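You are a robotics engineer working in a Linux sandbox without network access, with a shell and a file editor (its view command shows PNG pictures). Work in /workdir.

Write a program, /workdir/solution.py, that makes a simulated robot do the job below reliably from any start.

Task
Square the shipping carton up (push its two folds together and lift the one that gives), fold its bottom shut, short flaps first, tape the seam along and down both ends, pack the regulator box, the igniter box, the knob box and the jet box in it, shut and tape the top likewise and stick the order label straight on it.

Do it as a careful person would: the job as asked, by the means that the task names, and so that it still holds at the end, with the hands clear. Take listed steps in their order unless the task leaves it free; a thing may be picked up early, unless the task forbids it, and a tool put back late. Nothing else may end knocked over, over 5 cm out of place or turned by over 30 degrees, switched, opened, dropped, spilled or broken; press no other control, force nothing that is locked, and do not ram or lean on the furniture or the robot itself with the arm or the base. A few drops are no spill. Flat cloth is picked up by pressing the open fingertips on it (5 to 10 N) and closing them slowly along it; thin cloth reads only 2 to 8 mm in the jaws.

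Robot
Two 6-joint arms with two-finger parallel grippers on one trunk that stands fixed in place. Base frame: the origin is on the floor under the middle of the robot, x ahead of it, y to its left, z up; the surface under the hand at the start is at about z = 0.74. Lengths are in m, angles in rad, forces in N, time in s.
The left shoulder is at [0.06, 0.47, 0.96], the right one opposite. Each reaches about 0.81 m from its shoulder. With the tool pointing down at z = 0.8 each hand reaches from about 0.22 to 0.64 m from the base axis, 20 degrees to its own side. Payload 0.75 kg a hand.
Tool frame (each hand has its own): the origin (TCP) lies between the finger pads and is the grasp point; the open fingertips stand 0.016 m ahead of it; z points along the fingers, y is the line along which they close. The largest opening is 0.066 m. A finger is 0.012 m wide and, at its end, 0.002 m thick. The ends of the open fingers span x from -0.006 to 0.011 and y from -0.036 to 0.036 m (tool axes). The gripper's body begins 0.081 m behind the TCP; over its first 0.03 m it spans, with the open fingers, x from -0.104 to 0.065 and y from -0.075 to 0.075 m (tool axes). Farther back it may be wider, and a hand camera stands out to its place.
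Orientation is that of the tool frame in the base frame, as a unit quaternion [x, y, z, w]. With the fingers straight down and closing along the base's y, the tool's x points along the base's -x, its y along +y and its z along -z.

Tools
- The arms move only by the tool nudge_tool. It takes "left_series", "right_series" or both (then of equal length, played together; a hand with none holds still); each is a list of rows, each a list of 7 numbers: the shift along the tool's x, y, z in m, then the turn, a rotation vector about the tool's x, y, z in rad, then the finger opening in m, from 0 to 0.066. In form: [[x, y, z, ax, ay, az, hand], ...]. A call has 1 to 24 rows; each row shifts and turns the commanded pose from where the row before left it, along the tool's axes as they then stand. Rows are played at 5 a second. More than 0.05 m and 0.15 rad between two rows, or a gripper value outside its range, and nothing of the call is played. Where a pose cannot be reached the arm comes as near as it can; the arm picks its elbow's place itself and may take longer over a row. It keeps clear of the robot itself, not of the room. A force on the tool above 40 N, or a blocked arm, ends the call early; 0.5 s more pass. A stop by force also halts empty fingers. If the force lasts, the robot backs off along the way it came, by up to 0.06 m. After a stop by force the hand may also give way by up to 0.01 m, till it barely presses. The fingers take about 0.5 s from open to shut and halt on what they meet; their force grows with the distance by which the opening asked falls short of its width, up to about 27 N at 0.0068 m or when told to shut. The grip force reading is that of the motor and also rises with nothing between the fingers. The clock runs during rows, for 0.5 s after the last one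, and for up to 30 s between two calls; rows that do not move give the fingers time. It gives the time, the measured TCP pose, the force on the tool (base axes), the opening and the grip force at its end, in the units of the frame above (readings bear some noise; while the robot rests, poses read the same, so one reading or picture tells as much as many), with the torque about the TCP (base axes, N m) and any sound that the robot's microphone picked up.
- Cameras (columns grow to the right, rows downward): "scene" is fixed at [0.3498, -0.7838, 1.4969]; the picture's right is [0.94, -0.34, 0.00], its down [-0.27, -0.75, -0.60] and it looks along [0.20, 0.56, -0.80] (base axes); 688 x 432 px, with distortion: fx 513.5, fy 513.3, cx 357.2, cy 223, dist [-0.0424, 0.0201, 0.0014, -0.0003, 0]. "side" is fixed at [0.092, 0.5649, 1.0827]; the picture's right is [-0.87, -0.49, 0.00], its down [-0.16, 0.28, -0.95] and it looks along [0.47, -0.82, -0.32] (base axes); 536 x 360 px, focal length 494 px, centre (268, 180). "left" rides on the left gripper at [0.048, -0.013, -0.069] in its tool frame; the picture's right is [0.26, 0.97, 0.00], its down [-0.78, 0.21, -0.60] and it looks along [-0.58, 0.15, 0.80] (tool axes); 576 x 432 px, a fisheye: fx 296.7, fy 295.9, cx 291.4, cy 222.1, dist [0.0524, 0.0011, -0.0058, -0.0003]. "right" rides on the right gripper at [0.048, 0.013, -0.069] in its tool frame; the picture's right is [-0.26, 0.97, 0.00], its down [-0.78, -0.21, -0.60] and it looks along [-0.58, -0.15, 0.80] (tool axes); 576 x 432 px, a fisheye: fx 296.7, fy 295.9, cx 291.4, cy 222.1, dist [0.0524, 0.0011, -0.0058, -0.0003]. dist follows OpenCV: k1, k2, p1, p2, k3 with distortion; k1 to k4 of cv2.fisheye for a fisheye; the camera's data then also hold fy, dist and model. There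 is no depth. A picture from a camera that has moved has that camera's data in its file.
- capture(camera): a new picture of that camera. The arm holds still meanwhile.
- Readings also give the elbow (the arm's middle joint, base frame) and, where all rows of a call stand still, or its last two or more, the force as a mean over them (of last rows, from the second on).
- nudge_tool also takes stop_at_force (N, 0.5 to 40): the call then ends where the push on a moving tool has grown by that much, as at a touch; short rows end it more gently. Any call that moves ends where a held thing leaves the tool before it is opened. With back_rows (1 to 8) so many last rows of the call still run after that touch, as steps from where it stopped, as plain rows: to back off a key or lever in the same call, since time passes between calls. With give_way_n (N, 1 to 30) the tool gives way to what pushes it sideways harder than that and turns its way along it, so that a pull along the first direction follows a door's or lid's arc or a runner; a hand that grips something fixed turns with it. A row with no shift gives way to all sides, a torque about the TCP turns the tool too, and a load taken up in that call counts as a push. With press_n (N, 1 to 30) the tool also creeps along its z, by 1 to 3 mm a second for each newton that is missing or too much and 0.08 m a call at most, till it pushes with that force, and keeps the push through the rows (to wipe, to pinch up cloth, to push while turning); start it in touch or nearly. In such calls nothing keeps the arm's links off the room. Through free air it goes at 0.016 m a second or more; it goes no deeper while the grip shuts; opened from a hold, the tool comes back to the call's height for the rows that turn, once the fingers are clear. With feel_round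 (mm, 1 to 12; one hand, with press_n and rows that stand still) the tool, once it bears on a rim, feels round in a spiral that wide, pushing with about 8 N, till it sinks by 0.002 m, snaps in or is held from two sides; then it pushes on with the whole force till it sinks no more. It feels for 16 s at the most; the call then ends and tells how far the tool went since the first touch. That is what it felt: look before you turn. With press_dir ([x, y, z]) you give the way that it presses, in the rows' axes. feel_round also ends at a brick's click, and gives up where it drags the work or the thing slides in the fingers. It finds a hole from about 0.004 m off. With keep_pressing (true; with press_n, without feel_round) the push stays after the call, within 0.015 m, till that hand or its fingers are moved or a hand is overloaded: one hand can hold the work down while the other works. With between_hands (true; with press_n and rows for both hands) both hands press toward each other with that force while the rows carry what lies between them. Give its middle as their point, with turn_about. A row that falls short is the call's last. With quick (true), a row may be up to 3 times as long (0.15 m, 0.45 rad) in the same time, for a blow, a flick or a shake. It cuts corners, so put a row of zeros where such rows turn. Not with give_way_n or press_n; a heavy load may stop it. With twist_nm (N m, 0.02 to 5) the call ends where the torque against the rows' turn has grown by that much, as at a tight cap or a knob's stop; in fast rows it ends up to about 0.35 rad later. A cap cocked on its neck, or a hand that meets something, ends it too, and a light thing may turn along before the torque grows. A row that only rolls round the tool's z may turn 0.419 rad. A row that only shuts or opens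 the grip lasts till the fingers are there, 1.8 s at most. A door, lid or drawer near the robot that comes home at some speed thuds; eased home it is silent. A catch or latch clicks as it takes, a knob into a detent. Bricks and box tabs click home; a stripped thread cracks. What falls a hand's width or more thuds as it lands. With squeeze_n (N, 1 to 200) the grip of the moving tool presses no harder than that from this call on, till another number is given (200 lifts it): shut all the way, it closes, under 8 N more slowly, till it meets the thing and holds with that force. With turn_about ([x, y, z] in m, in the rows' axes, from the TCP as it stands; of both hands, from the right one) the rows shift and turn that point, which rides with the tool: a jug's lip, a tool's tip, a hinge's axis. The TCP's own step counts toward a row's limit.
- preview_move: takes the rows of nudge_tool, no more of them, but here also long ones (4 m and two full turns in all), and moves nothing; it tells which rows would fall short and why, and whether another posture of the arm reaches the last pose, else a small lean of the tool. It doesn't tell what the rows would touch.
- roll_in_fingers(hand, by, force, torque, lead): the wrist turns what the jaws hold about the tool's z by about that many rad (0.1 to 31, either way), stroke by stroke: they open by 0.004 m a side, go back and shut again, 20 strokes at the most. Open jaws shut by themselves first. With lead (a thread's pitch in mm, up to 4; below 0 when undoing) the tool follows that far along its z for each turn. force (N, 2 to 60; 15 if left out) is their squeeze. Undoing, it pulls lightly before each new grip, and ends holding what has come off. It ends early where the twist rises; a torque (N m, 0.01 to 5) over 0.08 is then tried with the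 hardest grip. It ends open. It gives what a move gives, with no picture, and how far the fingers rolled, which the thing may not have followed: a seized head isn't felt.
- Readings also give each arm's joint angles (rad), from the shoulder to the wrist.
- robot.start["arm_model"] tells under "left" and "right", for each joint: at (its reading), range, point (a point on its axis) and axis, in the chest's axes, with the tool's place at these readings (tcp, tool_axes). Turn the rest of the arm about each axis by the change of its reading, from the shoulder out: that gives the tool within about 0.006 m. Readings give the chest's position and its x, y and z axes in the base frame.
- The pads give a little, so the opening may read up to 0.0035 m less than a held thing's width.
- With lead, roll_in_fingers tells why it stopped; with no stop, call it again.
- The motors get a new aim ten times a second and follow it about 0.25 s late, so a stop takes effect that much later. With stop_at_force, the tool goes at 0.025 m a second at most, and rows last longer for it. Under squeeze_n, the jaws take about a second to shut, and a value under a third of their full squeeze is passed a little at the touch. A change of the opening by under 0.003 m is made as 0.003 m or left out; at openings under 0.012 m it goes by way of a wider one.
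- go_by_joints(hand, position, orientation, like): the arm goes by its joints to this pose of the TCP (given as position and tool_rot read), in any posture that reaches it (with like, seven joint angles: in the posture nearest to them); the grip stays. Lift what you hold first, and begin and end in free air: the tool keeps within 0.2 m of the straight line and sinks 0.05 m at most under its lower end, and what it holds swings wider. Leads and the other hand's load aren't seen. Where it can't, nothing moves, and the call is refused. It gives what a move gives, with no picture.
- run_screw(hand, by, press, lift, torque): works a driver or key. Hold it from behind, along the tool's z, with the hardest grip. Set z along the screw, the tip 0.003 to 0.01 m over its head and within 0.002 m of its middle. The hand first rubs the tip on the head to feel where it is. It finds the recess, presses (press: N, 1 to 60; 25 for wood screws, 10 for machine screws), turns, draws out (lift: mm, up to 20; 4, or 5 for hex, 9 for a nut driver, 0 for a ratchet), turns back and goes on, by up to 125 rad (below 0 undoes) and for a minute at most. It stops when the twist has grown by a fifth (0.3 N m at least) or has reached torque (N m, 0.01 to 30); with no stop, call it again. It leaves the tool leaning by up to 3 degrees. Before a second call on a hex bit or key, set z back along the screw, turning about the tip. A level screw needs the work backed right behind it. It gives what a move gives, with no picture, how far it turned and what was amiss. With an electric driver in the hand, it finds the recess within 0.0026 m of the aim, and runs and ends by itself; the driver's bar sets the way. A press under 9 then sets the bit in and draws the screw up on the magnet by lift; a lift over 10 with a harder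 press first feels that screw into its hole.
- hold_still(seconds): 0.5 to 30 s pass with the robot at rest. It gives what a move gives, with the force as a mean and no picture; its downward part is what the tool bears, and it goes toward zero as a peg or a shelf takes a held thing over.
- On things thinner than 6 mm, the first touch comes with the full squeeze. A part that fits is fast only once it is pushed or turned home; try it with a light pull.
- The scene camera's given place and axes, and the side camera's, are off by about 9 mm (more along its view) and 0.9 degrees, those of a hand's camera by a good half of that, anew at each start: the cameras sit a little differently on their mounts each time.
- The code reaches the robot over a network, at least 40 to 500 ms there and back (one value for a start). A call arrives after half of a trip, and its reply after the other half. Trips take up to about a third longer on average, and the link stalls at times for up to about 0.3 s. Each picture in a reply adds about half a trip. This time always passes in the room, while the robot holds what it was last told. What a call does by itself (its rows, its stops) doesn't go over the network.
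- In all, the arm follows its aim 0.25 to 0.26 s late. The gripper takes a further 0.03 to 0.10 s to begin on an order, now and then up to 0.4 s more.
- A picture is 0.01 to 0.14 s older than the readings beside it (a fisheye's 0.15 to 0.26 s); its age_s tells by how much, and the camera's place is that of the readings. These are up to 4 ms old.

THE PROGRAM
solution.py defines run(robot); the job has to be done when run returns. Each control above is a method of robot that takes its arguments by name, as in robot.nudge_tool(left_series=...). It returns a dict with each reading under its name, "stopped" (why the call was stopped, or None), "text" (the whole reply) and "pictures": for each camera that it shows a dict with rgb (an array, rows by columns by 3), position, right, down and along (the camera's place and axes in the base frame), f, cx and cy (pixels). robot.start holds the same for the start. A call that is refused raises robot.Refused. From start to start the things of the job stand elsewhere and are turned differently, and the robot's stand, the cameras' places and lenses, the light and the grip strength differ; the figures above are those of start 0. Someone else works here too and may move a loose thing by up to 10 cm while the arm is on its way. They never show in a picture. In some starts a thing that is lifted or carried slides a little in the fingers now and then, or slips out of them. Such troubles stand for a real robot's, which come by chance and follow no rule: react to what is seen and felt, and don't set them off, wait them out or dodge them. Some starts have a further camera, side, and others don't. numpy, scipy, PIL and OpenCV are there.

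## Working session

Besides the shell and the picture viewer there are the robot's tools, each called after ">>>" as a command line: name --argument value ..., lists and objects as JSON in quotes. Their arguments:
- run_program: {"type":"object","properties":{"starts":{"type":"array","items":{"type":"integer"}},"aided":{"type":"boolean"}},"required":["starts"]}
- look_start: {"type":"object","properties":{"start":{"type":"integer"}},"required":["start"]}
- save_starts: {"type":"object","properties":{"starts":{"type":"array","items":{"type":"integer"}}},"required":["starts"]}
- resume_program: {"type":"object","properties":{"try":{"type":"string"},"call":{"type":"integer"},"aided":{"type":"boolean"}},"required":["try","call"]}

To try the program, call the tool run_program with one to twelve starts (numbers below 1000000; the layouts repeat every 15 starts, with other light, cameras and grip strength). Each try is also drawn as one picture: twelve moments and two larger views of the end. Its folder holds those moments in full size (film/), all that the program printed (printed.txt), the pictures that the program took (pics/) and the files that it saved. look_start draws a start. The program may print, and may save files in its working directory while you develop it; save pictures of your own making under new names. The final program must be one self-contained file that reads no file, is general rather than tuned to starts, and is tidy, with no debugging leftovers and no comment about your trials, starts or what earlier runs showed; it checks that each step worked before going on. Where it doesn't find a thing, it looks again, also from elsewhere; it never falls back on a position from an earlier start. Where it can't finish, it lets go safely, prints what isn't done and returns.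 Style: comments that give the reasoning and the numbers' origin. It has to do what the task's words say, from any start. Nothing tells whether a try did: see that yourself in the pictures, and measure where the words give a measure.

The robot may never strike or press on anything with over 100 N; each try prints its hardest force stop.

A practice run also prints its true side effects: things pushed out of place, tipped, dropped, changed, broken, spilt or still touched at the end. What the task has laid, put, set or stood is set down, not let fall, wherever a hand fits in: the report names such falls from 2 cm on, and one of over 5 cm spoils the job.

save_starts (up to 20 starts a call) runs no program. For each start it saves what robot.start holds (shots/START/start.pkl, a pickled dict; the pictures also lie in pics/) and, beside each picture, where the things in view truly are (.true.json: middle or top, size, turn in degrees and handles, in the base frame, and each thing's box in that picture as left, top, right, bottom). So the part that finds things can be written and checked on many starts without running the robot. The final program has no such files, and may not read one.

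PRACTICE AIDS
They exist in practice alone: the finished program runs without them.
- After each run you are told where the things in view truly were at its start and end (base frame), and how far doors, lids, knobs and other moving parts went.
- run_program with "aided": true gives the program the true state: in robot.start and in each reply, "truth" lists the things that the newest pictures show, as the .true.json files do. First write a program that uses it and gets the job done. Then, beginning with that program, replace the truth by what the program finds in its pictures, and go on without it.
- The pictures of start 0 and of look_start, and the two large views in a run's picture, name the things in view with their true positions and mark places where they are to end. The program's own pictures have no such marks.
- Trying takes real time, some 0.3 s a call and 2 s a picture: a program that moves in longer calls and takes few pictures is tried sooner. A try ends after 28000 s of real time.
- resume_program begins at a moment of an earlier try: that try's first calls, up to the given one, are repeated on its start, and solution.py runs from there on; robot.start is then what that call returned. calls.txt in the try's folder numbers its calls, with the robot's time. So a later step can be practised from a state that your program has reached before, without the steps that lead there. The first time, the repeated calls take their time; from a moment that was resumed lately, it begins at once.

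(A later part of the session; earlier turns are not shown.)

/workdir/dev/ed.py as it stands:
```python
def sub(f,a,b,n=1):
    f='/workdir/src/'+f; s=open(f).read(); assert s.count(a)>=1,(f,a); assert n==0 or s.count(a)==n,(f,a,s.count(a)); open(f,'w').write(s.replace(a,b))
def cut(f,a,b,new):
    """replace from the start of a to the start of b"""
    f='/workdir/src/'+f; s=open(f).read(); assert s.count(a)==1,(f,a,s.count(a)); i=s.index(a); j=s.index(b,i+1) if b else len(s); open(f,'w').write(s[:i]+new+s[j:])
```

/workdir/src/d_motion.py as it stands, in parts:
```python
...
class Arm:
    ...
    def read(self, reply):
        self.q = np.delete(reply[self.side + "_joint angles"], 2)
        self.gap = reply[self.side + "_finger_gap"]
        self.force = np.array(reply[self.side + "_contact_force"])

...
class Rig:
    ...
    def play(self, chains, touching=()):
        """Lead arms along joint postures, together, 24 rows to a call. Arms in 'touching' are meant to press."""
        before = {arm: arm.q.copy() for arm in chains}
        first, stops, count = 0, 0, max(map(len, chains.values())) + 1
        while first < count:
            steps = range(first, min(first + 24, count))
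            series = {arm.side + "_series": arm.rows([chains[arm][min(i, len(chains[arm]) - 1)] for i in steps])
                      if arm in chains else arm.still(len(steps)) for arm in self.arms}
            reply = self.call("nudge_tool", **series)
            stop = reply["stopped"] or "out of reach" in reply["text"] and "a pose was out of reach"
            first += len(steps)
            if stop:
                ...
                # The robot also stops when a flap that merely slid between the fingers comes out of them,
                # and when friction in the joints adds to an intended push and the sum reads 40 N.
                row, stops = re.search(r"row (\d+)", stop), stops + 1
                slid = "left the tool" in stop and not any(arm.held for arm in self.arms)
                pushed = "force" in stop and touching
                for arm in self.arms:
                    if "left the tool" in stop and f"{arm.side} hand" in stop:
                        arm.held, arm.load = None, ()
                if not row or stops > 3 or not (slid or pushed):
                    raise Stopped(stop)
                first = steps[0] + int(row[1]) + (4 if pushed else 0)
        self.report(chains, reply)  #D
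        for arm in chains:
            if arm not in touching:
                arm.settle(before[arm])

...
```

```bash
cd /workdir; RUN=116_start1000 dev/lg "" 200 | sed -n '/STEP 2/,/STEP 4/p' | cut -c1-200
```

```text
STEP 2 square the carton
travel right [0.5 0.3 1.4 0.1 1.5 -0.1] [0 0 0] 0.167
293 r [0.41 -0.252 0.971] miss [0 -1 1] [-1 -1 0] F [-7 -4 -2] g 66.0
shot 32 right [0.5 0.33 1.43 0.14 1.53 -0.14]
 locate carton [0.92 153] [0.439 -0.144 -92.245] moved [-0.727 -0.328 -0.196]
squaring at [0.439 -0.144 -92.245] None
travel left [1 0.9 1 0 1 0] [0 0 0] 0.007
308 l [0.357 -0.062 0.802] miss [3 1 1] [0 0 0] F [-3 5 2] g 65.8
travel right [0.3 0.4 1.9 0.1 0.8 -0.3] [0 0 0] 0.009
311 r [0.431 -0.346 0.808] miss [0 -2 0] [0 0 0] F [1 1 2] g 66.0
314 l [0.354 -0.065 0.764] miss [-2 -2 12] [0 0 -1] F [-2 7 16] g 65.5
314 r [0.432 -0.342 0.768] miss [1 3 10] [0 -1 1] F [-6 -5 25] g 65.8
318 l [0.319 -0.034 0.765] miss [2 -6 13] [-2 -1 1] F [7 -10 2] g 65.8
318 r [0.444 -0.296 0.768] miss [8 -2 10] [0 -1 0] F [-4 -7 14] g 65.3
321 l [0.312 -0.027 0.799] miss [-4 1 -3] [0 0 0] F [0 1 -4] g 65.8
321 r [0.437 -0.292 0.808] miss [1 2 0] [0 0 1] F [0 0 -4] g 66.0
travel right [0.6 0.4 1.3 0.1 1.6 -0.1] [0 0 0] 0.009
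323 r [0.399 -0.209 0.966] miss [-1 1 -3] [0 0 0] F [-1 0 -4] g 66.0
shot 33 right [0.6 0.38 1.35 0.15 1.55 -0.13]
 locate carton [0.95 176] [0.415 -0.096 -82.025] moved [0.143 4.073 1.975]
squaring at [0.415 -0.096 -82.025] 0
travel left [0.8 0.6 1.6 0.6 0.6 0.6] [0 0 0] 0.007
329 l [0.376 0.02 0.826] miss [-3 2 -2] [0 0 0] F [6 -6 -2] g 65.8
travel right [0.1 0.4 1.9 0.2 0.8 -0.1] [0 0 0] 0.009
332 r [0.436 -0.399 0.818] miss [-2 3 1] [1 1 0] F [7 0 -2] g 0.0
334 l [0.379 0.018 0.783] miss [0 -1 1] [0 0 0] F [-5 5 2] g 65.8
334 r [0.439 -0.403 0.774] miss [2 -1 3] [0 -1 0] F [1 0 3] g 0.0
335 l [0.38 0.019 0.781] miss [1 0 -1] [0 0 1] F [2 -2 3] g 65.8
335 r [0.439 -0.403 0.772] miss [1 0 0] [0 0 0] F [-7 -2 0] g 0.0
337 l [0.38 0.017 0.771] miss [1 -1 3] [-1 0 0] F [-7 6 6] g 65.8
337 r [0.438 -0.402 0.757] miss [0 0 -1] [0 0 0] F [1 -1 2] g 0.0
339 l [0.382 0.005 0.769] miss [1 2 1] [0 0 -1] F [-7 9 5] g 66.0
339 r [0.435 -0.388 0.756] miss [-1 0 -2] [0 0 0] F [-1 -1 3] g 0.0
342 r [0.438 -0.383 0.756] miss [6 -22 -2] [-1 0 -1] F [-3 -20 3] g 0.0
slack -0.0035304787391327625
347 r [0.438 -0.377 0.818] miss [7 -19 -2] [-2 0 -1] F [1 -13 -2] g 0.0
 >> 24 [0.427, -0.083, 0.76] -82.0 9 lw=2 rw=2
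lag 20.0
351 r [0.436 -0.382 0.756] miss [3 -15 -2] [-1 0 0] F [4 -12 3] g 0.0
 >> 2 [0.426, -0.085, 0.742] -82.0 0 lw=2 rw=2
357 r [0.435 -0.377 0.819] miss [4 -19 -2] [-2 0 0] F [6 -12 -1] g 0.0
 >> 24 [0.426, -0.084, 0.76] -82.0 9 lw=2 rw=2
lag 19.5
360 r [0.437 -0.382 0.756] miss [4 -14 -2] [-1 0 0] F [3 -12 3] g 0.0
 >> 2 [0.426, -0.085, 0.742] -82.0 0 lw=2 rw=2
362 r [0.446 -0.382 0.766] miss [14 -25 -55] [-2 -1 -5] F [3 -1 0] g 0.0 stopped in row 6 (right hand): the arm was blocked (hand on something outside); the comman
stopped in row 6 (right hand): the arm was blocked (hand on something outside); the commanded pose is now the measured one [array([0.18, 0.51, 1.92, 0.14, 0.68, 0.04])]
MISHAP stopped in row 6 (right hand): the arm was blocked (hand on something outside); the commanded pose is now the measured one
jaws [('l', 66.0)]
jaws [('r', 18.7)]
367 l [0.387 0.011 0.776] miss [3 4 -4] [1 0 0] F [1 2 -4] g 66.0
369 l [0.381 0.031 0.834] miss [-3 -4 5] [-1 0 0] F [6 -6 -3] g 65.8
373 l [0.367 0.051 1.029] miss [1 1 -1] [0 0 0] F [0 0 -6] g 65.8
374 r [0.441 -0.381 0.772] miss [-3 1 -4] [0 1 0] F [5 2 -4] g 20.0
376 r [0.439 -0.386 0.832] miss [-3 -2 0] [0 1 0] F [0 1 -4] g 20.0
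380 r [0.438 -0.386 1.031] miss [-1 -1 1] [0 -1 0] F [0 0 -4] g 20.0
travel left [-0.1 -0.5 1.7 0 1.3 0] [0 0 0] 0.203
384 l [0.367 0.503 1.193] miss [-1 3 -6] [-1 0 0] F [5 0 4] g 65.8
travel right [-0.1 -0.5 1.7 0 1.3 0] [0 0 0] 0.191
387 r [0.362 -0.51 1.194] miss [1 -3 0] [0 0 0] F [4 -1 5] g 20.0
travel left [0.8 0.2 1.4 0.3 1.3 -0.3] [0 0 0] 0.218
391 l [0.351 0.084 1.046] miss [2 1 -3] [1 -1 0] F [-6 6 -3] g 65.8
shot 34 left [0.79 0.22 1.38 0.32 1.25 -0.31]
travel right [0.3 -0.1 1.8 0.6 1.4 -0.6] [0 0 0] 0.221
397 r [0.353 -0.276 1.045] miss [0 3 -2] [0 0 0] F [1 -1 3] g 65.5
shot 35 right [0.27 -0.1 1.82 0.6 1.36 -0.63]
 locate carton [0.28 71] [0.415 -0.096 -82.025 90] moved [0 0 0]
 locate carton [0.24 66] [0.415 -0.096 -82.025 74] moved [0 0 0]
 locate carton [0.33 107] [0.415 -0.096 -82.025 58] moved [0 0 0]
 locate carton [0.45 156] [0.415 -0.096 -82.025 42] moved [0 0 0]
 locate carton [0.93 345] [0.418 -0.077 -81.58 2.456] moved [3.314 18.709 0.445]
 scores [0 0 0 0 320]
 flaps [2]
 >> truth [0.428, -0.075, 0.742] -81.0 0 lw=2 rw=2
AGAIN square the carton
travel right [0.6 0.5 1.2 0.1 1.6 -0.1] [0 0 0] 0.148
403 r [0.408 -0.187 0.972] miss [1 0 3] [0 -1 0] F [-7 -5 -2] g 65.5
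shot 36 right [0.63 0.46 1.22 0.14 1.61 -0.13]
 locate carton [0.95 167] [0.419 -0.076 -81.48] moved [0.888 1.122 0.1]
squaring at [0.419 -0.076 -81.48] 0
travel left [0.8 0.6 1.6 0.6 0.6 0.5] [0 0 0] 0.024
409 l [0.381 0.037 0.827] miss [-2 -1 0] [0 0 0] F [3 -1 4] g 65.8
travel right [0.2 0.4 1.9 0.2 0.8 -0.1] [0 0 0] 0.021
412 r [0.444 -0.38 0.815] miss [-1 2 -3] [1 1 0] F [7 1 -2] g 0.0
414 l [0.383 0.038 0.782] miss [1 0 0] [0 0 0] F [2 -1 2] g 65.8
414 r [0.445 -0.383 0.773] miss [0 -1 1] [0 0 0] F [1 0 3] g 0.0
416 l [0.383 0.041 0.769] miss [0 2 1] [0 0 0] F [-3 5 8] g 65.8
416 r [0.443 -0.381 0.756] miss [-2 1 -2] [0 0 0] F [-1 -1 3] g 0.0
418 l [0.387 0.023 0.77] miss [3 1 2] [0 0 0] F [-6 10 7] g 66.0
418 r [0.445 -0.367 0.757] miss [3 1 0] [0 -1 0] F [-3 -1 2] g 0.0
421 r [0.447 -0.363 0.757] miss [8 -22 0] [-1 -1 -1] F [-4 -21 6] g 0.0
slack -0.0036287684187088576
426 r [0.444 -0.349 0.82] miss [6 -12 -1] [-1 -1 0] F [2 -8 -2] g 0.0
 >> 24 [0.428, -0.067, 0.742] -81.0 0 lw=24 rw=24
lag 12.9
428 l [0.388 0.03 0.768] miss [5 1 3] [0 0 1] F [5 -1 -1] g 55.4
430 l [0.388 0.037 0.766] miss [6 2 2] [0 -1 1] F [5 -2 -2] g 44.7
432 l [0.387 0.044 0.763] miss [5 3 2] [0 0 0] F [6 0 -3] g 33.0
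434 l [0.386 0.049 0.76] miss [6 3 3] [0 0 1] F [1 2 5] g 22.1
435 l [0.387 0.054 0.757] miss [7 3 5] [0 0 1] F [2 2 6] g 10.9
437 l [0.386 0.055 0.755] miss [7 0 8] [0 0 1] F [1 4 9] g 5.5
448 r [0.423 -0.152 0.872] miss [15 -17 3] [-1 -2 -1] F [-8 -22 11] g 0.0
 >> 108 [0.445, -0.11, 0.756] -80.0 7 lw=135 rw=135
468 r [0.418 -0.206 0.925] miss [-1 -1 -4] [0 0 0] F [6 4 -1] g 0.0
 >> back [0.439, -0.102, 0.742] -81.0 0 lw=100 rw=100
470 r [0.426 -0.254 0.977] miss [1 0 -2] [0 0 0] F [2 1 -2] g 0.0
470 l [0.368 0.134 0.848] miss [0 -1 0] [0 0 0] F [5 -4 -5] g 0.0
travel left [0.8 0.3 1.3 0.3 1.3 -0.3] [0 0 0] 0.015
474 l [0.358 0.076 1.053] miss [0 2 3] [0 0 0] F [-1 0 -5] g 66.0
shot 37 left [0.79 0.25 1.31 0.33 1.28 -0.3]
travel right [0.2 -0.1 1.8 0.6 1.4 -0.6] [0 0 0] 0.017
479 r [0.36 -0.289 1.045] miss [-1 0 -2] [0 0 0] F [6 1 1] g 65.8
shot 38 right [0.22 -0.08 1.81 0.63 1.39 -0.65]
 locate carton [0.89 271] [0.43 -0.105 -81.139 93.287] moved [6.514 0.728 0.341]
 locate carton [0.45 139] [0.424 -0.106 -81.48 74] moved [0 0 0]
 locate carton [0.3 92] [0.424 -0.106 -81.48 58] moved [0 0 0]
 locate carton [0.34 115] [0.424 -0.106 -81.48 42] moved [0 0 0]
 locate carton [0.28 70] [0.424 -0.106 -81.48 3] moved [0 0 0]
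 scores [238 0 0 0 0]
 flaps [93]
 >> truth [0.439, -0.102, 0.742] -81.0 0 lw=93 rw=93
SAVED 2 116_start1000 call 197
STEP 3 stand it bottom up
travel right [1.3 -0.2 2.5 -1.8 0.7 0.8] [0 0 0] 0.024
489 r [0.272 -0.143 1.004] miss [-2 -2 -3] [-1 -1 1] F [2 5 -1] g 49.9
491 r [0.277 -0.14 0.929] miss [3 1 2] [0 0 0] F [0 1 3] g 49.9
492 r [0.274 -0.142 0.925] miss [0 -1 -1] [0 0 0] F [1 3 3] g 49.9
494 r [0.312 -0.112 0.911] miss [-1 2 1] [0 0 0] F [-3 -5 2] g 49.9
496 r [0.312 -0.114 0.909] miss [0 0 -1] [0 0 0] F [0 1 2] g 49.9
jaws [('r', 16.1)]
508 r [0.487 -0.104 0.994] miss [0 -2 2] [1 0 0] F [-10 -6 -3] g 2.6
 >> [0.323, -0.126, 0.877] -81.0 90 lw=89 rw=89
jaws [('r', 30.4)]
512 r [0.493 -0.134 1.055] miss [1 -3 0] [1 0 0] F [-10 -5 -4] g 30.4
travel left [0.9 0.3 1.1 0.3 1.4 -0.2] [0 0 0] 0.04
514 l [0.338 0.058 1.093] miss [0 -1 -4] [0 0 0] F [-6 6 -4] g 66.0
shot 39 left [0.86 0.27 1.14 0.28 1.41 -0.23]
travel right [0.2 -0.2 1.7 0.6 1.5 -0.6] [0 0 0] 0.01
519 r [0.342 -0.301 1.092] miss [-1 3 -2] [1 0 0] F [6 1 2] g 66.0
shot 40 right [0.18 -0.16 1.74 0.64 1.53 -0.58]
 locate carton [0.84 213] [0.402 -0.117 98.322 89.699 -0.143 -0.217 2.042 -0.29] moved [-3.477 2.902 -0.539]
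 locate carton [0.81 224] [0.402 -0.116 98.193 88.367 0.131 0.252 1.919 0.429] moved [-3.186 4.118 -0.668]
 locate carton [0.45 131] [0.405 -0.12 98.861 60 0 0 0 0] moved [0 0 0]
 locate carton [0.25 69] [0.405 -0.12 -81.139 90] moved [0 0 0]
 scores [173 173 0 0]
 flaps [89 0 0 2 0]
 >> truth [0.323, -0.126, 0.876] -81.0 90 lw=89 rw=89
SAVED 3 116_start1000 call 213
STEP 4 place it for taping
```

```bash
cd /workdir; python3 - <<'EOF'
exec(open('/workdir/dev/ed.py').read())
sub('d_motion.py','first, stops, count = 0, 0,','first, pushes, count = 0, 0,')
sub('d_motion.py','''                row, stops = re.search(r"row (\\d+)", stop), stops + 1
''','''                row, pushes = re.search(r"row ([1-9]\\d*)", stop), pushes + ("force" in stop)
''')
sub('d_motion.py','if not row or stops > 3 or','if not row or pushes > 3 or')
EOF
sed -n 176,206p src/d_motion.py; dev/strip
```

```text
    def play(self, chains, touching=()):
        """Lead arms along joint postures, together, 24 rows to a call. Arms in 'touching' are meant to press."""
        before = {arm: arm.q.copy() for arm in chains}
        first, pushes, count = 0, 0, max(map(len, chains.values())) + 1
        while first < count:
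            steps = range(first, min(first + 24, count))
            series = {arm.side + "_series": arm.rows([chains[arm][min(i, len(chains[arm]) - 1)] for i in steps])
                      if arm in chains else arm.still(len(steps)) for arm in self.arms}
            reply = self.call("nudge_tool", **series)
            stop = reply["stopped"] or "out of reach" in reply["text"] and "a pose was out of reach"
            first += len(steps)
            if stop:
                self.report(chains, reply)  #D
                log(*[l[:300] for l in reply["text"].split("\n") if "reach" in l or "stopped" in l], [a.q.round(2) for a in chains])  #D
                for arm in self.arms:
                    arm.restart()
                # The robot also stops when a flap that merely slid between the fingers comes out of them,
                # and when friction in the joints adds to an intended push and the sum reads 40 N.
                row, pushes = re.search(r"row ([1-9]\d*)", stop), pushes + ("force" in stop)
                slid = "left the tool" in stop and not any(arm.held for arm in self.arms)
                pushed = "force" in stop and touching
                for arm in self.arms:
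                    if "left the tool" in stop and f"{arm.side} hand" in stop:
                        arm.held, arm.load = None, ()
                if not row or pushes > 3 or not (slid or pushed):
                    raise Stopped(stop)
                first = steps[0] + int(row[1]) + (4 if pushed else 0)
        self.report(chains, reply)  #D
        for arm in chains:
            if arm not in touching:
unused local taping_spot _rig
2386 lines; 0 over 120; 0 over 130; debug words: []
```

>>> run_program --starts '[1012,1013,1014,1015,1016,1017,1018,1019,1020,1021,1022,1024]'

```text
start 1012: the program ran to its end; ended at 1329 s after 637 calls; force stops 0; side effects: none; picture: runs/117_start1012/film.png
truly, at the start (base frame, m): shipping carton middle [0.454, -0.084, 0.742], turned -90.0 degrees; regulator box middle [0.336, 0.142, 0.759], turned 29.0 degrees; shipping carton inside top [0.409, -0.084, 0.828], turned -90.0 degrees; igniter box middle [0.348, 0.297, 0.755], turned -43.0 degrees; knob box middle [0.536, 0.083, 0.759], turned -76.0 degrees; jet box middle [0.483, 0.19, 0.753], turned -76.0 degrees; order label middle [0.574, 0.192, 0.815], turned -90.0 degrees; shipping carton left bottom flap middle [0.364, -0.048, 0.749], turned to 0.0 degrees (shut 90.0, open 0.0); shipping carton front bottom flap middle [0.36, -0.084, 0.742], turned to 0.0 degrees (shut 90.0, open 0.0); shipping carton back bottom flap middle [0.36, -0.253, 0.752], turned to 0.0 degrees (shut 90.0, open 0.0); shipping carton left wall middle [0.454, -0.048, 0.749], turned to 2.0 degrees (shut 90.0, open 0.0); shipping carton right bottom flap middle [0.364, -0.289, 0.745], turned to -0.0 degrees (shut 90.0, open 0.0); shipping carton back wall middle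 [0.454, -0.253, 0.752], turned to 178.0 degrees (shut 90.0, open 0.0); shipping carton right wall middle [0.454, -0.289, 0.745], turned to 2.0 degrees (shut 90.0, open 0.0); shipping carton left top flap middle [0.544, -0.048, 0.749], turned to 0.0 degrees (shut 90.0, open 0.0); shipping carton front top flap middle [0.548, -0.084, 0.742], turned to 0.0 degrees (shut 90.0, open 0.0)
truly, at the end (base frame, m): shipping carton middle [0.437, -0.007, 0.792], turned -42.0 degrees; regulator box middle [0.427, -0.113, 0.766], turned 48.0 degrees; shipping carton inside top [0.379, -0.071, 0.748], turned -42.0 degrees; igniter box middle [0.425, -0.112, 0.8], turned 49.0 degrees; knob box middle [0.371, -0.067, 0.764], turned -133.0 degrees; jet box middle [0.376, -0.068, 0.796], turned -41.0 degrees; order label middle [0.409, -0.041, 0.845], turned -132.0 degrees; rack post middle [0.489, 0.493, 0.806], turned -90.0 degrees; rack post middle [0.489, 0.543, 0.806], turned -90.0 degrees; brass thumb nut middle [0.36, 0.543, 0.761], turned -90.0 degrees; brass thumb nut middle [0.416, 0.543, 0.761], turned -90.0 degrees; brass thumb nut middle [0.304, 0.543, 0.761], turned -90.0 degrees; parts board middle [0.399, 0.519, 0.753], turned -90.0 degrees
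truly, parts that move: shipping carton left bottom flap turns from 90 (shut) to 0 (open) degrees: 0 at the start, 0 to 153.2 on the way, 89.7 at the end; shipping carton front bottom flap turns from 90 (shut) to 0 (open) degrees: 0 at the start, -2.6 to 90.3 on the way, 90 at the end; shipping carton back bottom flap turns from 90 (shut) to 0 (open) degrees: 0 at the start, -1.2 to 90.3 on the way, 90 at the end; shipping carton left wall turns from 90 (shut) to 0 (open) degrees: 2 at the start, 2 to 135 on the way, 87.9 at the end; shipping carton right bottom flap turns from 90 (shut) to 0 (open) degrees: -0 at the start, -0 to 165.1 on the way, 89.7 at the end; shipping carton back wall turns from 90 (shut) to 0 (open) degrees: 178 at the start, 45 to 178 on the way, 92.1 at the end; shipping carton right wall turns from 90 (shut) to 0 (open) degrees: 2 at the start, 2 to 135 on the way, 87.9 at the end; shipping carton left top flap turns from 90 (shut) to 0 (open) degrees: 0 at the start, 0 to 162.3 on the way, 91.4 at the end

start 1013: the program ran to its end; ended at 1484 s after 707 calls; force stops 0; side effects: none; picture: runs/117_start1013/film.png
truly, at the start (base frame, m): shipping carton middle [0.439, -0.166, 0.742], turned -84.0 degrees; regulator box middle [0.401, 0.112, 0.759], turned -75.0 degrees; shipping carton inside top [0.395, -0.171, 0.828], turned -84.0 degrees; igniter box middle [0.501, 0.209, 0.755], turned 177.0 degrees; knob box middle [0.501, 0.091, 0.759], turned -97.0 degrees; jet box middle [0.434, 0.291, 0.753], turned -87.0 degrees; order label middle [0.668, 0.168, 0.815], turned -108.0 degrees; shipping carton left bottom flap middle [0.346, -0.14, 0.749], turned to 0.0 degrees (shut 90.0, open 0.0); shipping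 carton front bottom flap middle [0.346, -0.176, 0.742], turned to 0.0 degrees (shut 90.0, open 0.0); shipping carton left wall middle [0.436, -0.132, 0.749], turned to 2.0 degrees (shut 90.0, open 0.0); shipping carton left top flap middle [0.525, -0.123, 0.749], turned to 0.0 degrees (shut 90.0, open 0.0); shipping carton front top flap middle [0.532, -0.157, 0.742], turned to 0.0 degrees (shut 90.0, open 0.0); shipping carton back bottom flap middle [0.363, -0.345, 0.752], turned to 0.0 degrees (shut 90.0, open 0.0); shipping carton back wall middle [0.456, -0.336, 0.752], turned to 178.0 degrees (shut 90.0, open 0.0); shipping carton right bottom flap middle [0.37, -0.379, 0.745], turned to -0.0 degrees (shut 90.0, open 0.0); label feeder middle [0.692, 0.16, 0.777], turned -108.0 degrees
truly, at the end (base frame, m): shipping carton middle [0.449, -0.015, 0.792], turned -43.0 degrees; regulator box middle [0.44, -0.12, 0.766], turned 47.0 degrees; shipping carton inside top [0.39, -0.078, 0.748], turned -43.0 degrees; igniter box middle [0.44, -0.12, 0.8], turned -134.0 degrees; knob box middle [0.385, -0.072, 0.764], turned -43.0 degrees; jet box middle [0.389, -0.075, 0.796], turned 137.0 degrees; order label middle [0.421, -0.048, 0.845], turned -133.0 degrees; rack post middle [0.539, 0.493, 0.806], turned -90.0 degrees; brass thumb nut middle [0.354, 0.493, 0.761], turned -90.0 degrees; rack post middle [0.539, 0.443, 0.806], turned -90.0 degrees; brass thumb nut middle [0.41, 0.493, 0.761], turned -90.0 degrees; brass thumb nut middle [0.466, 0.493, 0.761], turned -90.0 degrees
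truly, parts that move: shipping carton left bottom flap turns from 90 (shut) to 0 (open) degrees: 0 at the start, 0 to 160.1 on the way, 89.7 at the end; shipping carton front bottom flap turns from 90 (shut) to 0 (open) degrees: 0 at the start, -2.5 to 90.3 on the way, 90 at the end; shipping carton left wall turns from 90 (shut) to 0 (open) degrees: 2 at the start, 2 to 135 on the way, 88 at the end; shipping carton left top flap turns from 90 (shut) to 0 (open) degrees: 0 at the start, 0 to 172 on the way, 90 at the end; shipping carton front top flap turns from 90 (shut) to 0 (open) degrees: 0 at the start, -53.6 to 90.3 on the way, 90.3 at the end; shipping carton back bottom flap turns from 90 (shut) to 0 (open) degrees: 0 at the start, -1.5 to 90.3 on the way, 90 at the end; shipping carton back wall turns from 90 (shut) to 0 (open) degrees: 178 at the start, 45 to 178 on the way, 92 at the end; shipping carton right bottom flap turns from 90 (shut) to 0 (open) degrees: -0 at the start, -0 to 160.7 on the way, 89.7 at the end
Mishap in 'make room': the knob box was not gripped

start 1014: the program ran to its end; ended at 1399 s after 666 calls; force stops 0; side effects: none; picture: runs/117_start1014/film.png
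truly, at the start (base frame, m): shipping carton middle [0.454, -0.134, 0.742], turned -90.0 degrees; regulator box middle [0.346, 0.039, 0.759], turned -180.0 degrees; shipping carton inside top [0.409, -0.134, 0.828], turned -90.0 degrees; igniter box middle [0.525, 0.033, 0.755], turned -83.0 degrees; knob box middle [0.381, 0.23, 0.759], turned 145.0 degrees; jet box middle [0.473, 0.181, 0.753], turned -9.0 degrees; order label middle [0.574, 0.142, 0.815], turned -90.0 degrees; shipping carton left bottom flap middle [0.364, -0.098, 0.749], turned to 0.0 degrees (shut 90.0, open 0.0); shipping carton front bottom flap middle [0.36, -0.134, 0.742], turned to 0.0 degrees (shut 90.0, open 0.0); shipping carton left wall middle [0.454, -0.098, 0.749], turned to 2.0 degrees (shut 90.0, open 0.0); shipping carton back bottom flap middle [0.36, -0.303, 0.752], turned to 0.0 degrees (shut 90.0, open 0.0); shipping carton back wall middle [0.454, -0.303, 0.752], turned to 178.0 degrees (shut 90.0, open 0.0); shipping carton right bottom flap middle [0.364, -0.339, 0.745], turned to -0.0 degrees (shut 90.0, open 0.0); shipping carton left top flap middle [0.544, -0.098, 0.749], turned to 0.0 degrees (shut 90.0, open 0.0); shipping carton right wall middle [0.454, -0.339, 0.745], turned to 2.0 degrees (shut 90.0, open 0.0); shipping carton front top flap middle [0.548, -0.134, 0.742], turned to 0.0 degrees (shut 90.0, open 0.0)
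truly, at the end (base frame, m): shipping carton middle [0.454, -0.001, 0.792], turned -42.0 degrees; regulator box middle [0.441, -0.106, 0.766], turned 47.0 degrees; shipping carton inside top [0.396, -0.065, 0.748], turned -42.0 degrees; igniter box middle [0.446, -0.105, 0.8], turned -133.0 degrees; knob box middle [0.387, -0.058, 0.764], turned 137.0 degrees; jet box middle [0.39, -0.061, 0.796], turned 138.0 degrees; order label middle [0.424, -0.031, 0.845], turned -133.0 degrees; rack post middle [0.489, 0.493, 0.806], turned -90.0 degrees; rack post middle [0.489, 0.443, 0.806], turned -90.0 degrees; brass thumb nut middle [0.36, 0.493, 0.761], turned -90.0 degrees; brass thumb nut middle [0.416, 0.493, 0.761], turned -90.0 degrees; brass thumb nut middle [0.304, 0.493, 0.761], turned -90.0 degrees
truly, parts that move: shipping carton left bottom flap turns from 90 (shut) to 0 (open) degrees: 0 at the start, 0 to 162.9 on the way, 89.7 at the end; shipping carton front bottom flap turns from 90 (shut) to 0 (open) degrees: 0 at the start, -2.5 to 90.3 on the way, 90 at the end; shipping carton left wall turns from 90 (shut) to 0 (open) degrees: 2 at the start, 2 to 135 on the way, 89.1 at the end; shipping carton back bottom flap turns from 90 (shut) to 0 (open) degrees: 0 at the start, -1.6 to 90.3 on the way, 90 at the end; shipping carton back wall turns from 90 (shut) to 0 (open) degrees: 178 at the start, 45 to 178 on the way, 90.9 at the end; shipping carton right bottom flap turns from 90 (shut) to 0 (open) degrees: -0 at the start, -0 to 156.9 on the way, 89.7 at the end; shipping carton left top flap turns from 90 (shut) to 0 (open) degrees: 0 at the start, 0 to 157.7 on the way, 90 at the end; shipping carton right wall turns from 90 (shut) to 0 (open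) degrees: 2 at the start, 2 to 135 on the way, 89.1 at the end

start 1015: the program ran to its end; ended at 1781 s after 757 calls; force stops 0; side effects: none; picture: runs/117_start1015/film.png
truly, at the start (base frame, m): shipping carton middle [0.448, -0.143, 0.742], turned -92.0 degrees; regulator box middle [0.369, 0.103, 0.759], turned -36.0 degrees; shipping carton inside top [0.403, -0.141, 0.828], turned -92.0 degrees; igniter box middle [0.41, 0.286, 0.755], turned -32.0 degrees; knob box middle [0.475, 0.046, 0.759], turned 136.0 degrees; jet box middle [0.562, 0.074, 0.753], turned 86.0 degrees; order label middle [0.537, 0.233, 0.815], turned -107.0 degrees; shipping carton left bottom flap middle [0.359, -0.105, 0.749], turned to 0.0 degrees (shut 90.0, open 0.0); shipping carton front bottom flap middle [0.354, -0.14, 0.742], turned to 0.0 degrees (shut 90.0, open 0.0); shipping carton left wall middle [0.449, -0.108, 0.749], turned to 2.0 degrees (shut 90.0, open 0.0); shipping carton back bottom flap middle [0.348, -0.309, 0.752], turned to 0.0 degrees (shut 90.0, open 0.0); shipping carton back wall middle [0.442, -0.313, 0.752], turned to 178.0 degrees (shut 90.0, open 0.0); shipping carton right bottom flap middle [0.351, -0.345, 0.745], turned to -0.0 degrees (shut 90.0, open 0.0); shipping carton left top flap middle [0.539, -0.111, 0.749], turned to 0.0 degrees (shut 90.0, open 0.0); shipping carton front top flap middle [0.542, -0.146, 0.742], turned to 0.0 degrees (shut 90.0, open 0.0); shipping carton right wall middle [0.441, -0.348, 0.745], turned to 2.0 degrees (shut 90.0, open 0.0)
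truly, at the end (base frame, m): shipping carton middle [0.451, -0.006, 0.792], turned -40.0 degrees; regulator box middle [0.449, -0.112, 0.766], turned 50.0 degrees; shipping carton inside top [0.395, -0.072, 0.748], turned -40.0 degrees; igniter box middle [0.449, -0.115, 0.8], turned -130.0 degrees; knob box middle [0.389, -0.067, 0.764], turned 138.0 degrees; jet box middle [0.394, -0.071, 0.796], turned -43.0 degrees; order label middle [0.422, -0.04, 0.845], turned -131.0 degrees; rack post middle [0.489, 0.493, 0.806], turned -90.0 degrees; rack post middle [0.489, 0.443, 0.806], turned -90.0 degrees; brass thumb nut middle [0.36, 0.493, 0.761], turned -90.0 degrees; brass thumb nut middle [0.416, 0.493, 0.761], turned -90.0 degrees; brass thumb nut middle [0.304, 0.493, 0.761], turned -90.0 degrees; red tape gun middle [0.484, -0.504, 0.769], turned 0.0 degrees; short burner tube middle [0.39, 0.564, 0.749], turned -89.0 degrees; parts board middle [0.399, 0.469, 0.753], turned -90.0 degrees
truly, parts that move: shipping carton left bottom flap turns from 90 (shut) to 0 (open) degrees: 0 at the start, 0 to 157.5 on the way, 89.7 at the end; shipping carton front bottom flap turns from 90 (shut) to 0 (open) degrees: 0 at the start, -2.4 to 90.4 on the way, 90 at the end; shipping carton left wall turns from 90 (shut) to 0 (open) degrees: 2 at the start, 2 to 135 on the way, 87.8 at the end; shipping carton back bottom flap turns from 90 (shut) to 0 (open) degrees: 0 at the start, -2.2 to 90.4 on the way, 90 at the end; shipping carton back wall turns from 90 (shut) to 0 (open) degrees: 178 at the start, 45 to 178 on the way, 92.2 at the end; shipping carton right bottom flap turns from 90 (shut) to 0 (open) degrees: -0 at the start, -0 to 161.4 on the way, 89.7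 at the end; shipping carton left top flap turns from 90 (shut) to 0 (open) degrees: 0 at the start, 0 to 162 on the way, 90.7 at the end; shipping carton front top flap turns from 90 (shut) to 0 (open) degrees: 0 at the start, -54.4 to 90.3 on the way, 90.3 at the end
Mishap in 'pack the regulator box': stopped in row 7 (left hand): the held thing left the tool; the commanded pose is now the measured one
Mishap in 'pack the regulator box': stopped in row 7 (left hand): the held thing left the tool; the commanded pose is now the measured one

start 1016: the program ran to its end; ended at 1568 s after 734 calls; force stops 1, the hardest at 40 N; side effects: none; picture: runs/117_start1016/film.png
truly, at the start (base frame, m): shipping carton middle [0.419, -0.263, 0.742], turned -84.0 degrees; regulator box middle [0.398, -0.045, 0.759], turned 137.0 degrees; shipping carton inside top [0.374, -0.267, 0.828], turned -84.0 degrees; igniter box middle [0.47, 0.119, 0.755], turned -91.0 degrees; knob box middle [0.497, -0.049, 0.759], turned 96.0 degrees; jet box middle [0.335, 0.115, 0.753], turned -176.0 degrees; order label middle [0.574, 0.042, 0.815], turned -90.0 degrees; shipping carton left wall middle [0.415, -0.228, 0.749], turned to 2.0 degrees (shut 90.0, open 0.0); shipping carton left bottom flap middle [0.326, -0.237, 0.749], turned to 0.0 degrees (shut 90.0, open 0.0); shipping carton front bottom flap middle [0.325, -0.272, 0.742], turned to 0.0 degrees (shut 90.0, open 0.0); shipping carton left top flap middle [0.505, -0.219, 0.749], turned to 0.0 degrees (shut 90.0, open 0.0); shipping carton front top flap middle [0.512, -0.254, 0.742], turned to 0.0 degrees (shut 90.0, open 0.0); shipping carton back wall middle [0.436, -0.432, 0.752],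 turned to 178.0 degrees (shut 90.0, open 0.0); shipping carton back bottom flap middle [0.342, -0.441, 0.752], turned to 0.0 degrees (shut 90.0, open 0.0); label feeder middle [0.6, 0.041, 0.777], turned -90.0 degrees; shipping carton back top flap middle [0.529, -0.423, 0.752], turned to 0.0 degrees (shut 90.0, open 0.0)
truly, at the end (base frame, m): shipping carton middle [0.466, -0.006, 0.792], turned -43.0 degrees; regulator box middle [0.457, -0.115, 0.766], turned -133.0 degrees; shipping carton inside top [0.407, -0.07, 0.748], turned -43.0 degrees; igniter box middle [0.455, -0.114, 0.8], turned 48.0 degrees; knob box middle [0.401, -0.064, 0.764], turned 47.0 degrees; jet box middle [0.401, -0.063, 0.796], turned -43.0 degrees; order label middle [0.434, -0.037, 0.845], turned -133.0 degrees; rack post middle [0.489, 0.393, 0.806], turned -90.0 degrees; rack post middle [0.489, 0.343, 0.806], turned -90.0 degrees; brass thumb nut middle [0.36, 0.393, 0.761], turned -90.0 degrees; short burner tube middle [0.39, 0.524, 0.749], turned -90.0 degrees
truly, parts that move: shipping carton left wall turns from 90 (shut) to 0 (open) degrees: 2 at the start, 2 to 135 on the way, 87.9 at the end; shipping carton left bottom flap turns from 90 (shut) to 0 (open) degrees: 0 at the start, 0 to 155.2 on the way, 89.7 at the end; shipping carton front bottom flap turns from 90 (shut) to 0 (open) degrees: 0 at the start, -2.6 to 90.3 on the way, 90 at the end; shipping carton left top flap turns from 90 (shut) to 0 (open) degrees: 0 at the start, 0 to 157.6 on the way, 90 at the end; shipping carton front top flap turns from 90 (shut) to 0 (open) degrees: 0 at the start, -55.2 to 90.3 on the way, 90.3 at the end; shipping carton back wall turns from 90 (shut) to 0 (open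) degrees: 178 at the start, 45 to 178 on the way, 92.1 at the end; shipping carton back bottom flap turns from 90 (shut) to 0 (open) degrees: 0 at the start, -1.5 to 90.3 on the way, 90 at the end; shipping carton back top flap turns from 90 (shut) to 0 (open) degrees: 0 at the start, -52.7 to 90.3 on the way, 89.8 at the end
Mishap in 'make room': stopped in row 7 (left hand): the held thing left the tool; the commanded pose is now the measured one
Mishap in 'pack the jet box': the jet box was not gripped

start 1017: the program ran to its end; ended at 1504 s after 688 calls; force stops 0; side effects: none; picture: runs/117_start1017/film.png
truly, at the start (base frame, m): shipping carton middle [0.383, -0.103, 0.742], turned -81.0 degrees; regulator box middle [0.384, 0.077, 0.759], turned -101.0 degrees; shipping carton inside top [0.339, -0.11, 0.828], turned -81.0 degrees; igniter box middle [0.414, 0.276, 0.755], turned -82.0 degrees; knob box middle [0.55, 0.029, 0.759], turned 5.0 degrees; jet box middle [0.409, 0.191, 0.753], turned -116.0 degrees; order label middle [0.572, 0.134, 0.815], turned -88.0 degrees; shipping carton back wall middle [0.41, -0.27, 0.752], turned to 178.0 degrees (shut 90.0, open 0.0); shipping carton back bottom flap middle [0.318, -0.285, 0.752], turned to 0.0 degrees (shut 90.0, open 0.0); shipping carton left wall middle [0.377, -0.068, 0.749], turned to 2.0 degrees (shut 90.0, open 0.0); shipping carton front bottom flap middle [0.29, -0.118, 0.742], turned to 0.0 degrees (shut 90.0, open 0.0); shipping carton right wall middle [0.416, -0.305, 0.745], turned to 2.0 degrees (shut 90.0, open 0.0); shipping carton back top flap middle [0.503, -0.255, 0.752], turned to 0.0 degrees (shut 90.0, open 0.0); shipping carton left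 bottom flap middle [0.289, -0.082, 0.749], turned to 0.0 degrees (shut 90.0, open 0.0); shipping carton right bottom flap middle [0.327, -0.319, 0.745], turned to -0.0 degrees (shut 90.0, open 0.0); shipping carton front top flap middle [0.476, -0.088, 0.742], turned to 0.0 degrees (shut 90.0, open 0.0)
truly, at the end (base frame, m): shipping carton middle [0.449, -0.005, 0.792], turned -39.0 degrees; regulator box middle [0.447, -0.115, 0.766], turned 51.0 degrees; shipping carton inside top [0.394, -0.073, 0.748], turned -39.0 degrees; igniter box middle [0.444, -0.112, 0.8], turned 51.0 degrees; knob box middle [0.389, -0.069, 0.764], turned -40.0 degrees; jet box middle [0.393, -0.071, 0.796], turned 141.0 degrees; order label middle [0.421, -0.039, 0.845], turned -130.0 degrees; rack post middle [0.489, 0.493, 0.806], turned -90.0 degrees; rack post middle [0.489, 0.443, 0.806], turned -90.0 degrees; brass thumb nut middle [0.36, 0.493, 0.761], turned -90.0 degrees; brass thumb nut middle [0.416, 0.493, 0.761], turned -90.0 degrees; brass thumb nut middle [0.304, 0.493, 0.761], turned -90.0 degrees; short burner tube middle [0.39, 0.564, 0.749], turned -89.0 degrees; parts board middle [0.399, 0.469, 0.753], turned -90.0 degrees
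truly, parts that move: shipping carton back wall turns from 90 (shut) to 0 (open) degrees: 178 at the start, 45 to 178 on the way, 92.1 at the end; shipping carton back bottom flap turns from 90 (shut) to 0 (open) degrees: 0 at the start, -1.5 to 90.3 on the way, 90 at the end; shipping carton left wall turns from 90 (shut) to 0 (open) degrees: 2 at the start, 2 to 135 on the way, 87.9 at the end; shipping carton front bottom flap turns from 90 (shut) to 0 (open) degrees: 0 at the start, -2.5 to 90.3 on the way, 90 at the end; shipping carton right wall turns from 90 (shut) to 0 (open) degrees: 2 at the start, 2 to 135 on the way, 87.9 at the end; shipping carton back top flap turns from 90 (shut) to 0 (open) degrees: 0 at the start, -48.3 to 90.3 on the way, 89.8 at the end; shipping carton left bottom flap turns from 90 (shut) to 0 (open) degrees: 0 at the start, 0 to 159.9 on the way, 89.7 at the end; shipping carton right bottom flap turns from 90 (shut) to 0 (open) degrees: -0 at the start, -0 to 160 on the way, 89.7 at the end
Mishap in 'pack the igniter box': stopped in row 10 (left hand): the held thing left the tool; the commanded pose is now the measured one

start 1018: the program ran to its end; ended at 893 s after 412 calls; force stops 0; side effects: sp regulator was dropped, not set down; regulator box was let fall 9 cm into its place; picture: runs/117_start1018/film.png
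truly, at the start (base frame, m): shipping carton middle [0.497, -0.247, 0.742], turned -107.0 degrees; regulator box middle [0.402, -0.04, 0.759], turned -92.0 degrees; shipping carton inside top [0.454, -0.234, 0.828], turned -107.0 degrees; igniter box middle [0.379, 0.078, 0.755], turned 89.0 degrees; knob box middle [0.462, 0.196, 0.759], turned 114.0 degrees; jet box middle [0.562, 0.179, 0.753], turned 103.0 degrees; order label middle [0.575, 0.039, 0.815], turned -98.0 degrees; short burner tube middle [0.39, 0.524, 0.749], turned -90.0 degrees; short burner tube middle [0.39, 0.464, 0.749], turned -89.0 degrees; shipping carton left bottom flap middle [0.421, -0.188, 0.749], turned to 0.0 degrees (shut 90.0, open 0.0); shipping carton front bottom flap middle [0.407, -0.22, 0.742], turned to 0.0 degrees (shut 90.0, open 0.0); brass thumb nut middle [0.36, 0.393, 0.761], turned -90.0 degrees; rack post middle [0.489, 0.393, 0.806], turned -90.0 degrees; brass thumb nut middle [0.416, 0.393, 0.761], turned -90.0 degrees; brass thumb nut middle [0.304, 0.393, 0.761], turned -90.0 degrees; shipping carton back bottom flap middle [0.359, -0.383, 0.752], turned to 0.0 degrees (shut 90.0, open 0.0)
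truly, at the end (base frame, m): shipping carton middle [0.444, 0.025, 0.792], turned -41.0 degrees; regulator box middle [0.333, 0.181, 0.771], turned -93.0 degrees; shipping carton inside top [0.388, -0.041, 0.748], turned -41.0 degrees; igniter box middle [0.322, 0.237, 0.755], turned 89.0 degrees; knob box middle [0.462, 0.196, 0.759], turned 114.0 degrees; jet box middle [0.562, 0.179, 0.753], turned 103.0 degrees; order label middle [0.575, 0.039, 0.815], turned -98.0 degrees; rack post middle [0.489, 0.393, 0.806], turned -90.0 degrees; rack post middle [0.489, 0.343, 0.806], turned -90.0 degrees; short burner tube middle [0.39, 0.524, 0.749], turned -90.0 degrees; brass thumb nut middle [0.36, 0.393, 0.761], turned -90.0 degrees; short burner tube middle [0.39, 0.464, 0.749], turned -89.0 degrees; brass thumb nut middle [0.416, 0.393, 0.761], turned -90.0 degrees
truly, parts that move: shipping carton left bottom flap turns from 90 (shut) to 0 (open) degrees: 0 at the start, 0 to 162.9 on the way, 89.9 at the end; shipping carton front bottom flap turns from 90 (shut) to 0 (open) degrees: 0 at the start, -2.3 to 90.3 on the way, 90.1 at the end; shipping carton back bottom flap turns from 90 (shut) to 0 (open) degrees: 0 at the start, -0.8 to 90.4 on the way, 90.1 at the end; shipping carton left wall turns from 90 (shut) to 0 (open) degrees: 2 at the start, 2 to 135 on the way, 87.7 at the end; shipping carton right bottom flap turns from 90 (shut) to 0 (open) degrees: -0 at the start, -0 to 159.1 on the way, 93.5 at the end; shipping carton back wall turns from 90 (shut) to 0 (open) degrees: 178 at the start, 45 to 178 on the way, 92.3 at the end; shipping carton right wall turns from 90 (shut) to 0 (open) degrees: 2 at the start, 2 to 135 on the way, 87.7 at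 the end; shipping carton left top flap turns from 90 (shut) to 0 (open) degrees: 0 at the start, 0 to 0 on the way, -0 at the end
Mishap in 'make room': stopped in row 9 (left hand): the held thing left the tool; the commanded pose is now the measured one
Mishap in 'pack the regulator box': stopped in row 5 (left hand): the held thing left the tool; the commanded pose is now the measured one
Gave up: the regulator box is not to be seen. Not done: pack the regulator box; pack the igniter box; pack the knob box; pack the jet box; place it for taping again; fold the short top flaps; shut and tape the top; stick the label on; put the tape gun back

start 1019: the program ran to its end; ended at 1437 s after 656 calls; force stops 0; side effects: none; picture: runs/117_start1019/film.png
truly, at the start (base frame, m): shipping carton middle [0.428, -0.145, 0.742], turned -71.0 degrees; regulator box middle [0.356, 0.224, 0.759], turned 67.0 degrees; shipping carton inside top [0.386, -0.159, 0.828], turned -71.0 degrees; igniter box middle [0.318, 0.096, 0.755], turned 166.0 degrees; knob box middle [0.45, 0.053, 0.759], turned -161.0 degrees; jet box middle [0.475, 0.161, 0.753], turned -37.0 degrees; order label middle [0.576, 0.143, 0.815], turned -98.0 degrees; shipping carton left bottom flap middle [0.331, -0.14, 0.749], turned to 0.0 degrees (shut 90.0, open 0.0); shipping carton front bottom flap middle [0.339, -0.175, 0.742], turned to 0.0 degrees (shut 90.0, open 0.0); shipping carton left wall middle [0.417, -0.112, 0.749], turned to 2.0 degrees (shut 90.0, open 0.0); label feeder middle [0.602, 0.139, 0.777], turned -98.0 degrees; shipping carton back bottom flap middle [0.394, -0.336, 0.752], turned to 0.0 degrees (shut 90.0, open 0.0); shipping carton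 left top flap middle [0.502, -0.083, 0.749], turned to 0.0 degrees (shut 90.0, open 0.0); shipping carton back wall middle [0.483, -0.306, 0.752], turned to 178.0 degrees (shut 90.0, open 0.0); rack post middle [0.489, 0.443, 0.806], turned -90.0 degrees; shipping carton right bottom flap middle [0.409, -0.368, 0.745], turned to -0.0 degrees (shut 90.0, open 0.0)
truly, at the end (base frame, m): shipping carton middle [0.457, -0.001, 0.792], turned -43.0 degrees; regulator box middle [0.441, -0.107, 0.766], turned 46.0 degrees; shipping carton inside top [0.398, -0.064, 0.748], turned -43.0 degrees; igniter box middle [0.447, -0.11, 0.8], turned -133.0 degrees; knob box middle [0.39, -0.056, 0.764], turned 136.0 degrees; jet box middle [0.393, -0.061, 0.796], turned -44.0 degrees; order label middle [0.428, -0.032, 0.845], turned -134.0 degrees; rack post middle [0.489, 0.493, 0.806], turned -90.0 degrees; rack post middle [0.489, 0.443, 0.806], turned -90.0 degrees; brass thumb nut middle [0.36, 0.493, 0.761], turned -90.0 degrees; brass thumb nut middle [0.416, 0.493, 0.761], turned -90.0 degrees; brass thumb nut middle [0.304, 0.493, 0.761], turned -90.0 degrees; parts board middle [0.399, 0.469, 0.753], turned -90.0 degrees; short burner tube middle [0.39, 0.564, 0.749], turned -89.0 degrees
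truly, parts that move: shipping carton left bottom flap turns from 90 (shut) to 0 (open) degrees: 0 at the start, 0 to 160.3 on the way, 89.7 at the end; shipping carton front bottom flap turns from 90 (shut) to 0 (open) degrees: 0 at the start, -2.6 to 90.4 on the way, 90 at the end; shipping carton left wall turns from 90 (shut) to 0 (open) degrees: 2 at the start, 2 to 135 on the way, 87.9 at the end; shipping carton back bottom flap turns from 90 (shut) to 0 (open) degrees: 0 at the start, -2.1 to 90.4 on the way, 90 at the end; shipping carton left top flap turns from 90 (shut) to 0 (open) degrees: 0 at the start, -0.1 to 172 on the way, 90.2 at the end; shipping carton back wall turns from 90 (shut) to 0 (open) degrees: 178 at the start, 45 to 178 on the way, 92.1 at the end; shipping carton right bottom flap turns from 90 (shut) to 0 (open) degrees: -0 at the start, -0 to 160.5 on the way, 89.7 at the end; shipping carton front top flap turns from 90 (shut) to 0 (open) degrees: 0 at the start, -53.2 to 90.3 on the way, 90.3 at the end

start 1020: the program ran to its end; ended at 1608 s after 671 calls; force stops 0; side effects: none; picture: runs/117_start1020/film.png
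truly, at the start (base frame, m): shipping carton middle [0.57, -0.259, 0.742], turned -93.0 degrees; regulator box middle [0.443, 0.027, 0.759], turned 161.0 degrees; shipping carton inside top [0.526, -0.256, 0.828], turned -93.0 degrees; igniter box middle [0.352, 0.095, 0.755], turned -6.0 degrees; knob box middle [0.566, -0.071, 0.759], turned -98.0 degrees; jet box middle [0.452, 0.194, 0.753], turned 140.0 degrees; order label middle [0.542, 0.068, 0.815], turned -92.0 degrees; shipping carton left bottom flap middle [0.482, -0.219, 0.749], turned to 0.0 degrees (shut 90.0, open 0.0); shipping carton front bottom flap middle [0.476, -0.254, 0.742], turned to 0.0 degrees (shut 90.0, open 0.0); shipping carton left wall middle [0.572, -0.224, 0.749], turned to 2.0 degrees (shut 90.0, open 0.0); shipping carton back bottom flap middle [0.467, -0.423, 0.752], turned to 0.0 degrees (shut 90.0, open 0.0); shipping carton back wall middle [0.561, -0.428, 0.752], turned to 178.0 degrees (shut 90.0, open 0.0); shipping carton right bottom flap middle [0.469, -0.459, 0.745], turned to -0.0 degrees (shut 90.0, open 0.0); shipping carton left top flap middle [0.662, -0.229, 0.749], turned to 0.0 degrees (shut 90.0, open 0.0); shipping carton front top flap middle [0.664, -0.264, 0.742], turned to 0.0 degrees (shut 90.0, open 0.0); shipping carton right wall middle [0.559, -0.464, 0.745], turned to 2.0 degrees (shut 90.0, open 0.0)
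truly, at the end (base frame, m): shipping carton middle [0.451, -0.011, 0.792], turned -42.0 degrees; regulator box middle [0.442, -0.117, 0.766], turned 49.0 degrees; shipping carton inside top [0.393, -0.076, 0.748], turned -42.0 degrees; igniter box middle [0.44, -0.118, 0.8], turned 48.0 degrees; knob box middle [0.385, -0.072, 0.764], turned -132.0 degrees; jet box middle [0.392, -0.073, 0.796], turned 140.0 degrees; order label middle [0.421, -0.046, 0.845], turned -134.0 degrees; rack post middle [0.539, 0.393, 0.806], turned -90.0 degrees; brass thumb nut middle [0.354, 0.393, 0.761], turned -90.0 degrees; brass thumb nut middle [0.41, 0.393, 0.761], turned -90.0 degrees; short burner tube middle [0.44, 0.524, 0.749], turned -90.0 degrees
truly, parts that move: shipping carton left bottom flap turns from 90 (shut) to 0 (open) degrees: 0 at the start, 0 to 153.4 on the way, 89.7 at the end; shipping carton front bottom flap turns from 90 (shut) to 0 (open) degrees: 0 at the start, -2.5 to 90.3 on the way, 90 at the end; shipping carton left wall turns from 90 (shut) to 0 (open) degrees: 2 at the start, 2 to 135 on the way, 87.9 at the end; shipping carton back bottom flap turns from 90 (shut) to 0 (open) degrees: 0 at the start, -1.8 to 90.4 on the way, 90 at the end; shipping carton back wall turns from 90 (shut) to 0 (open) degrees: 178 at the start, 45 to 178 on the way, 92.1 at the end; shipping carton right bottom flap turns from 90 (shut) to 0 (open) degrees: -0 at the start, -0 to 167.1 on the way, 89.7 at the end; shipping carton left top flap turns from 90 (shut) to 0 (open) degrees: 0 at the start, 0 to 160.2 on the way, 91.4 at the end; shipping carton front top flap turns from 90 (shut) to 0 (open) degrees: 0 at the start, -53.6 to 90.3 on the way,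 90.3 at the end

start 1021: the program ran to its end; ended at 1670 s after 728 calls; force stops 0; side effects: none; picture: runs/117_start1021/film.png
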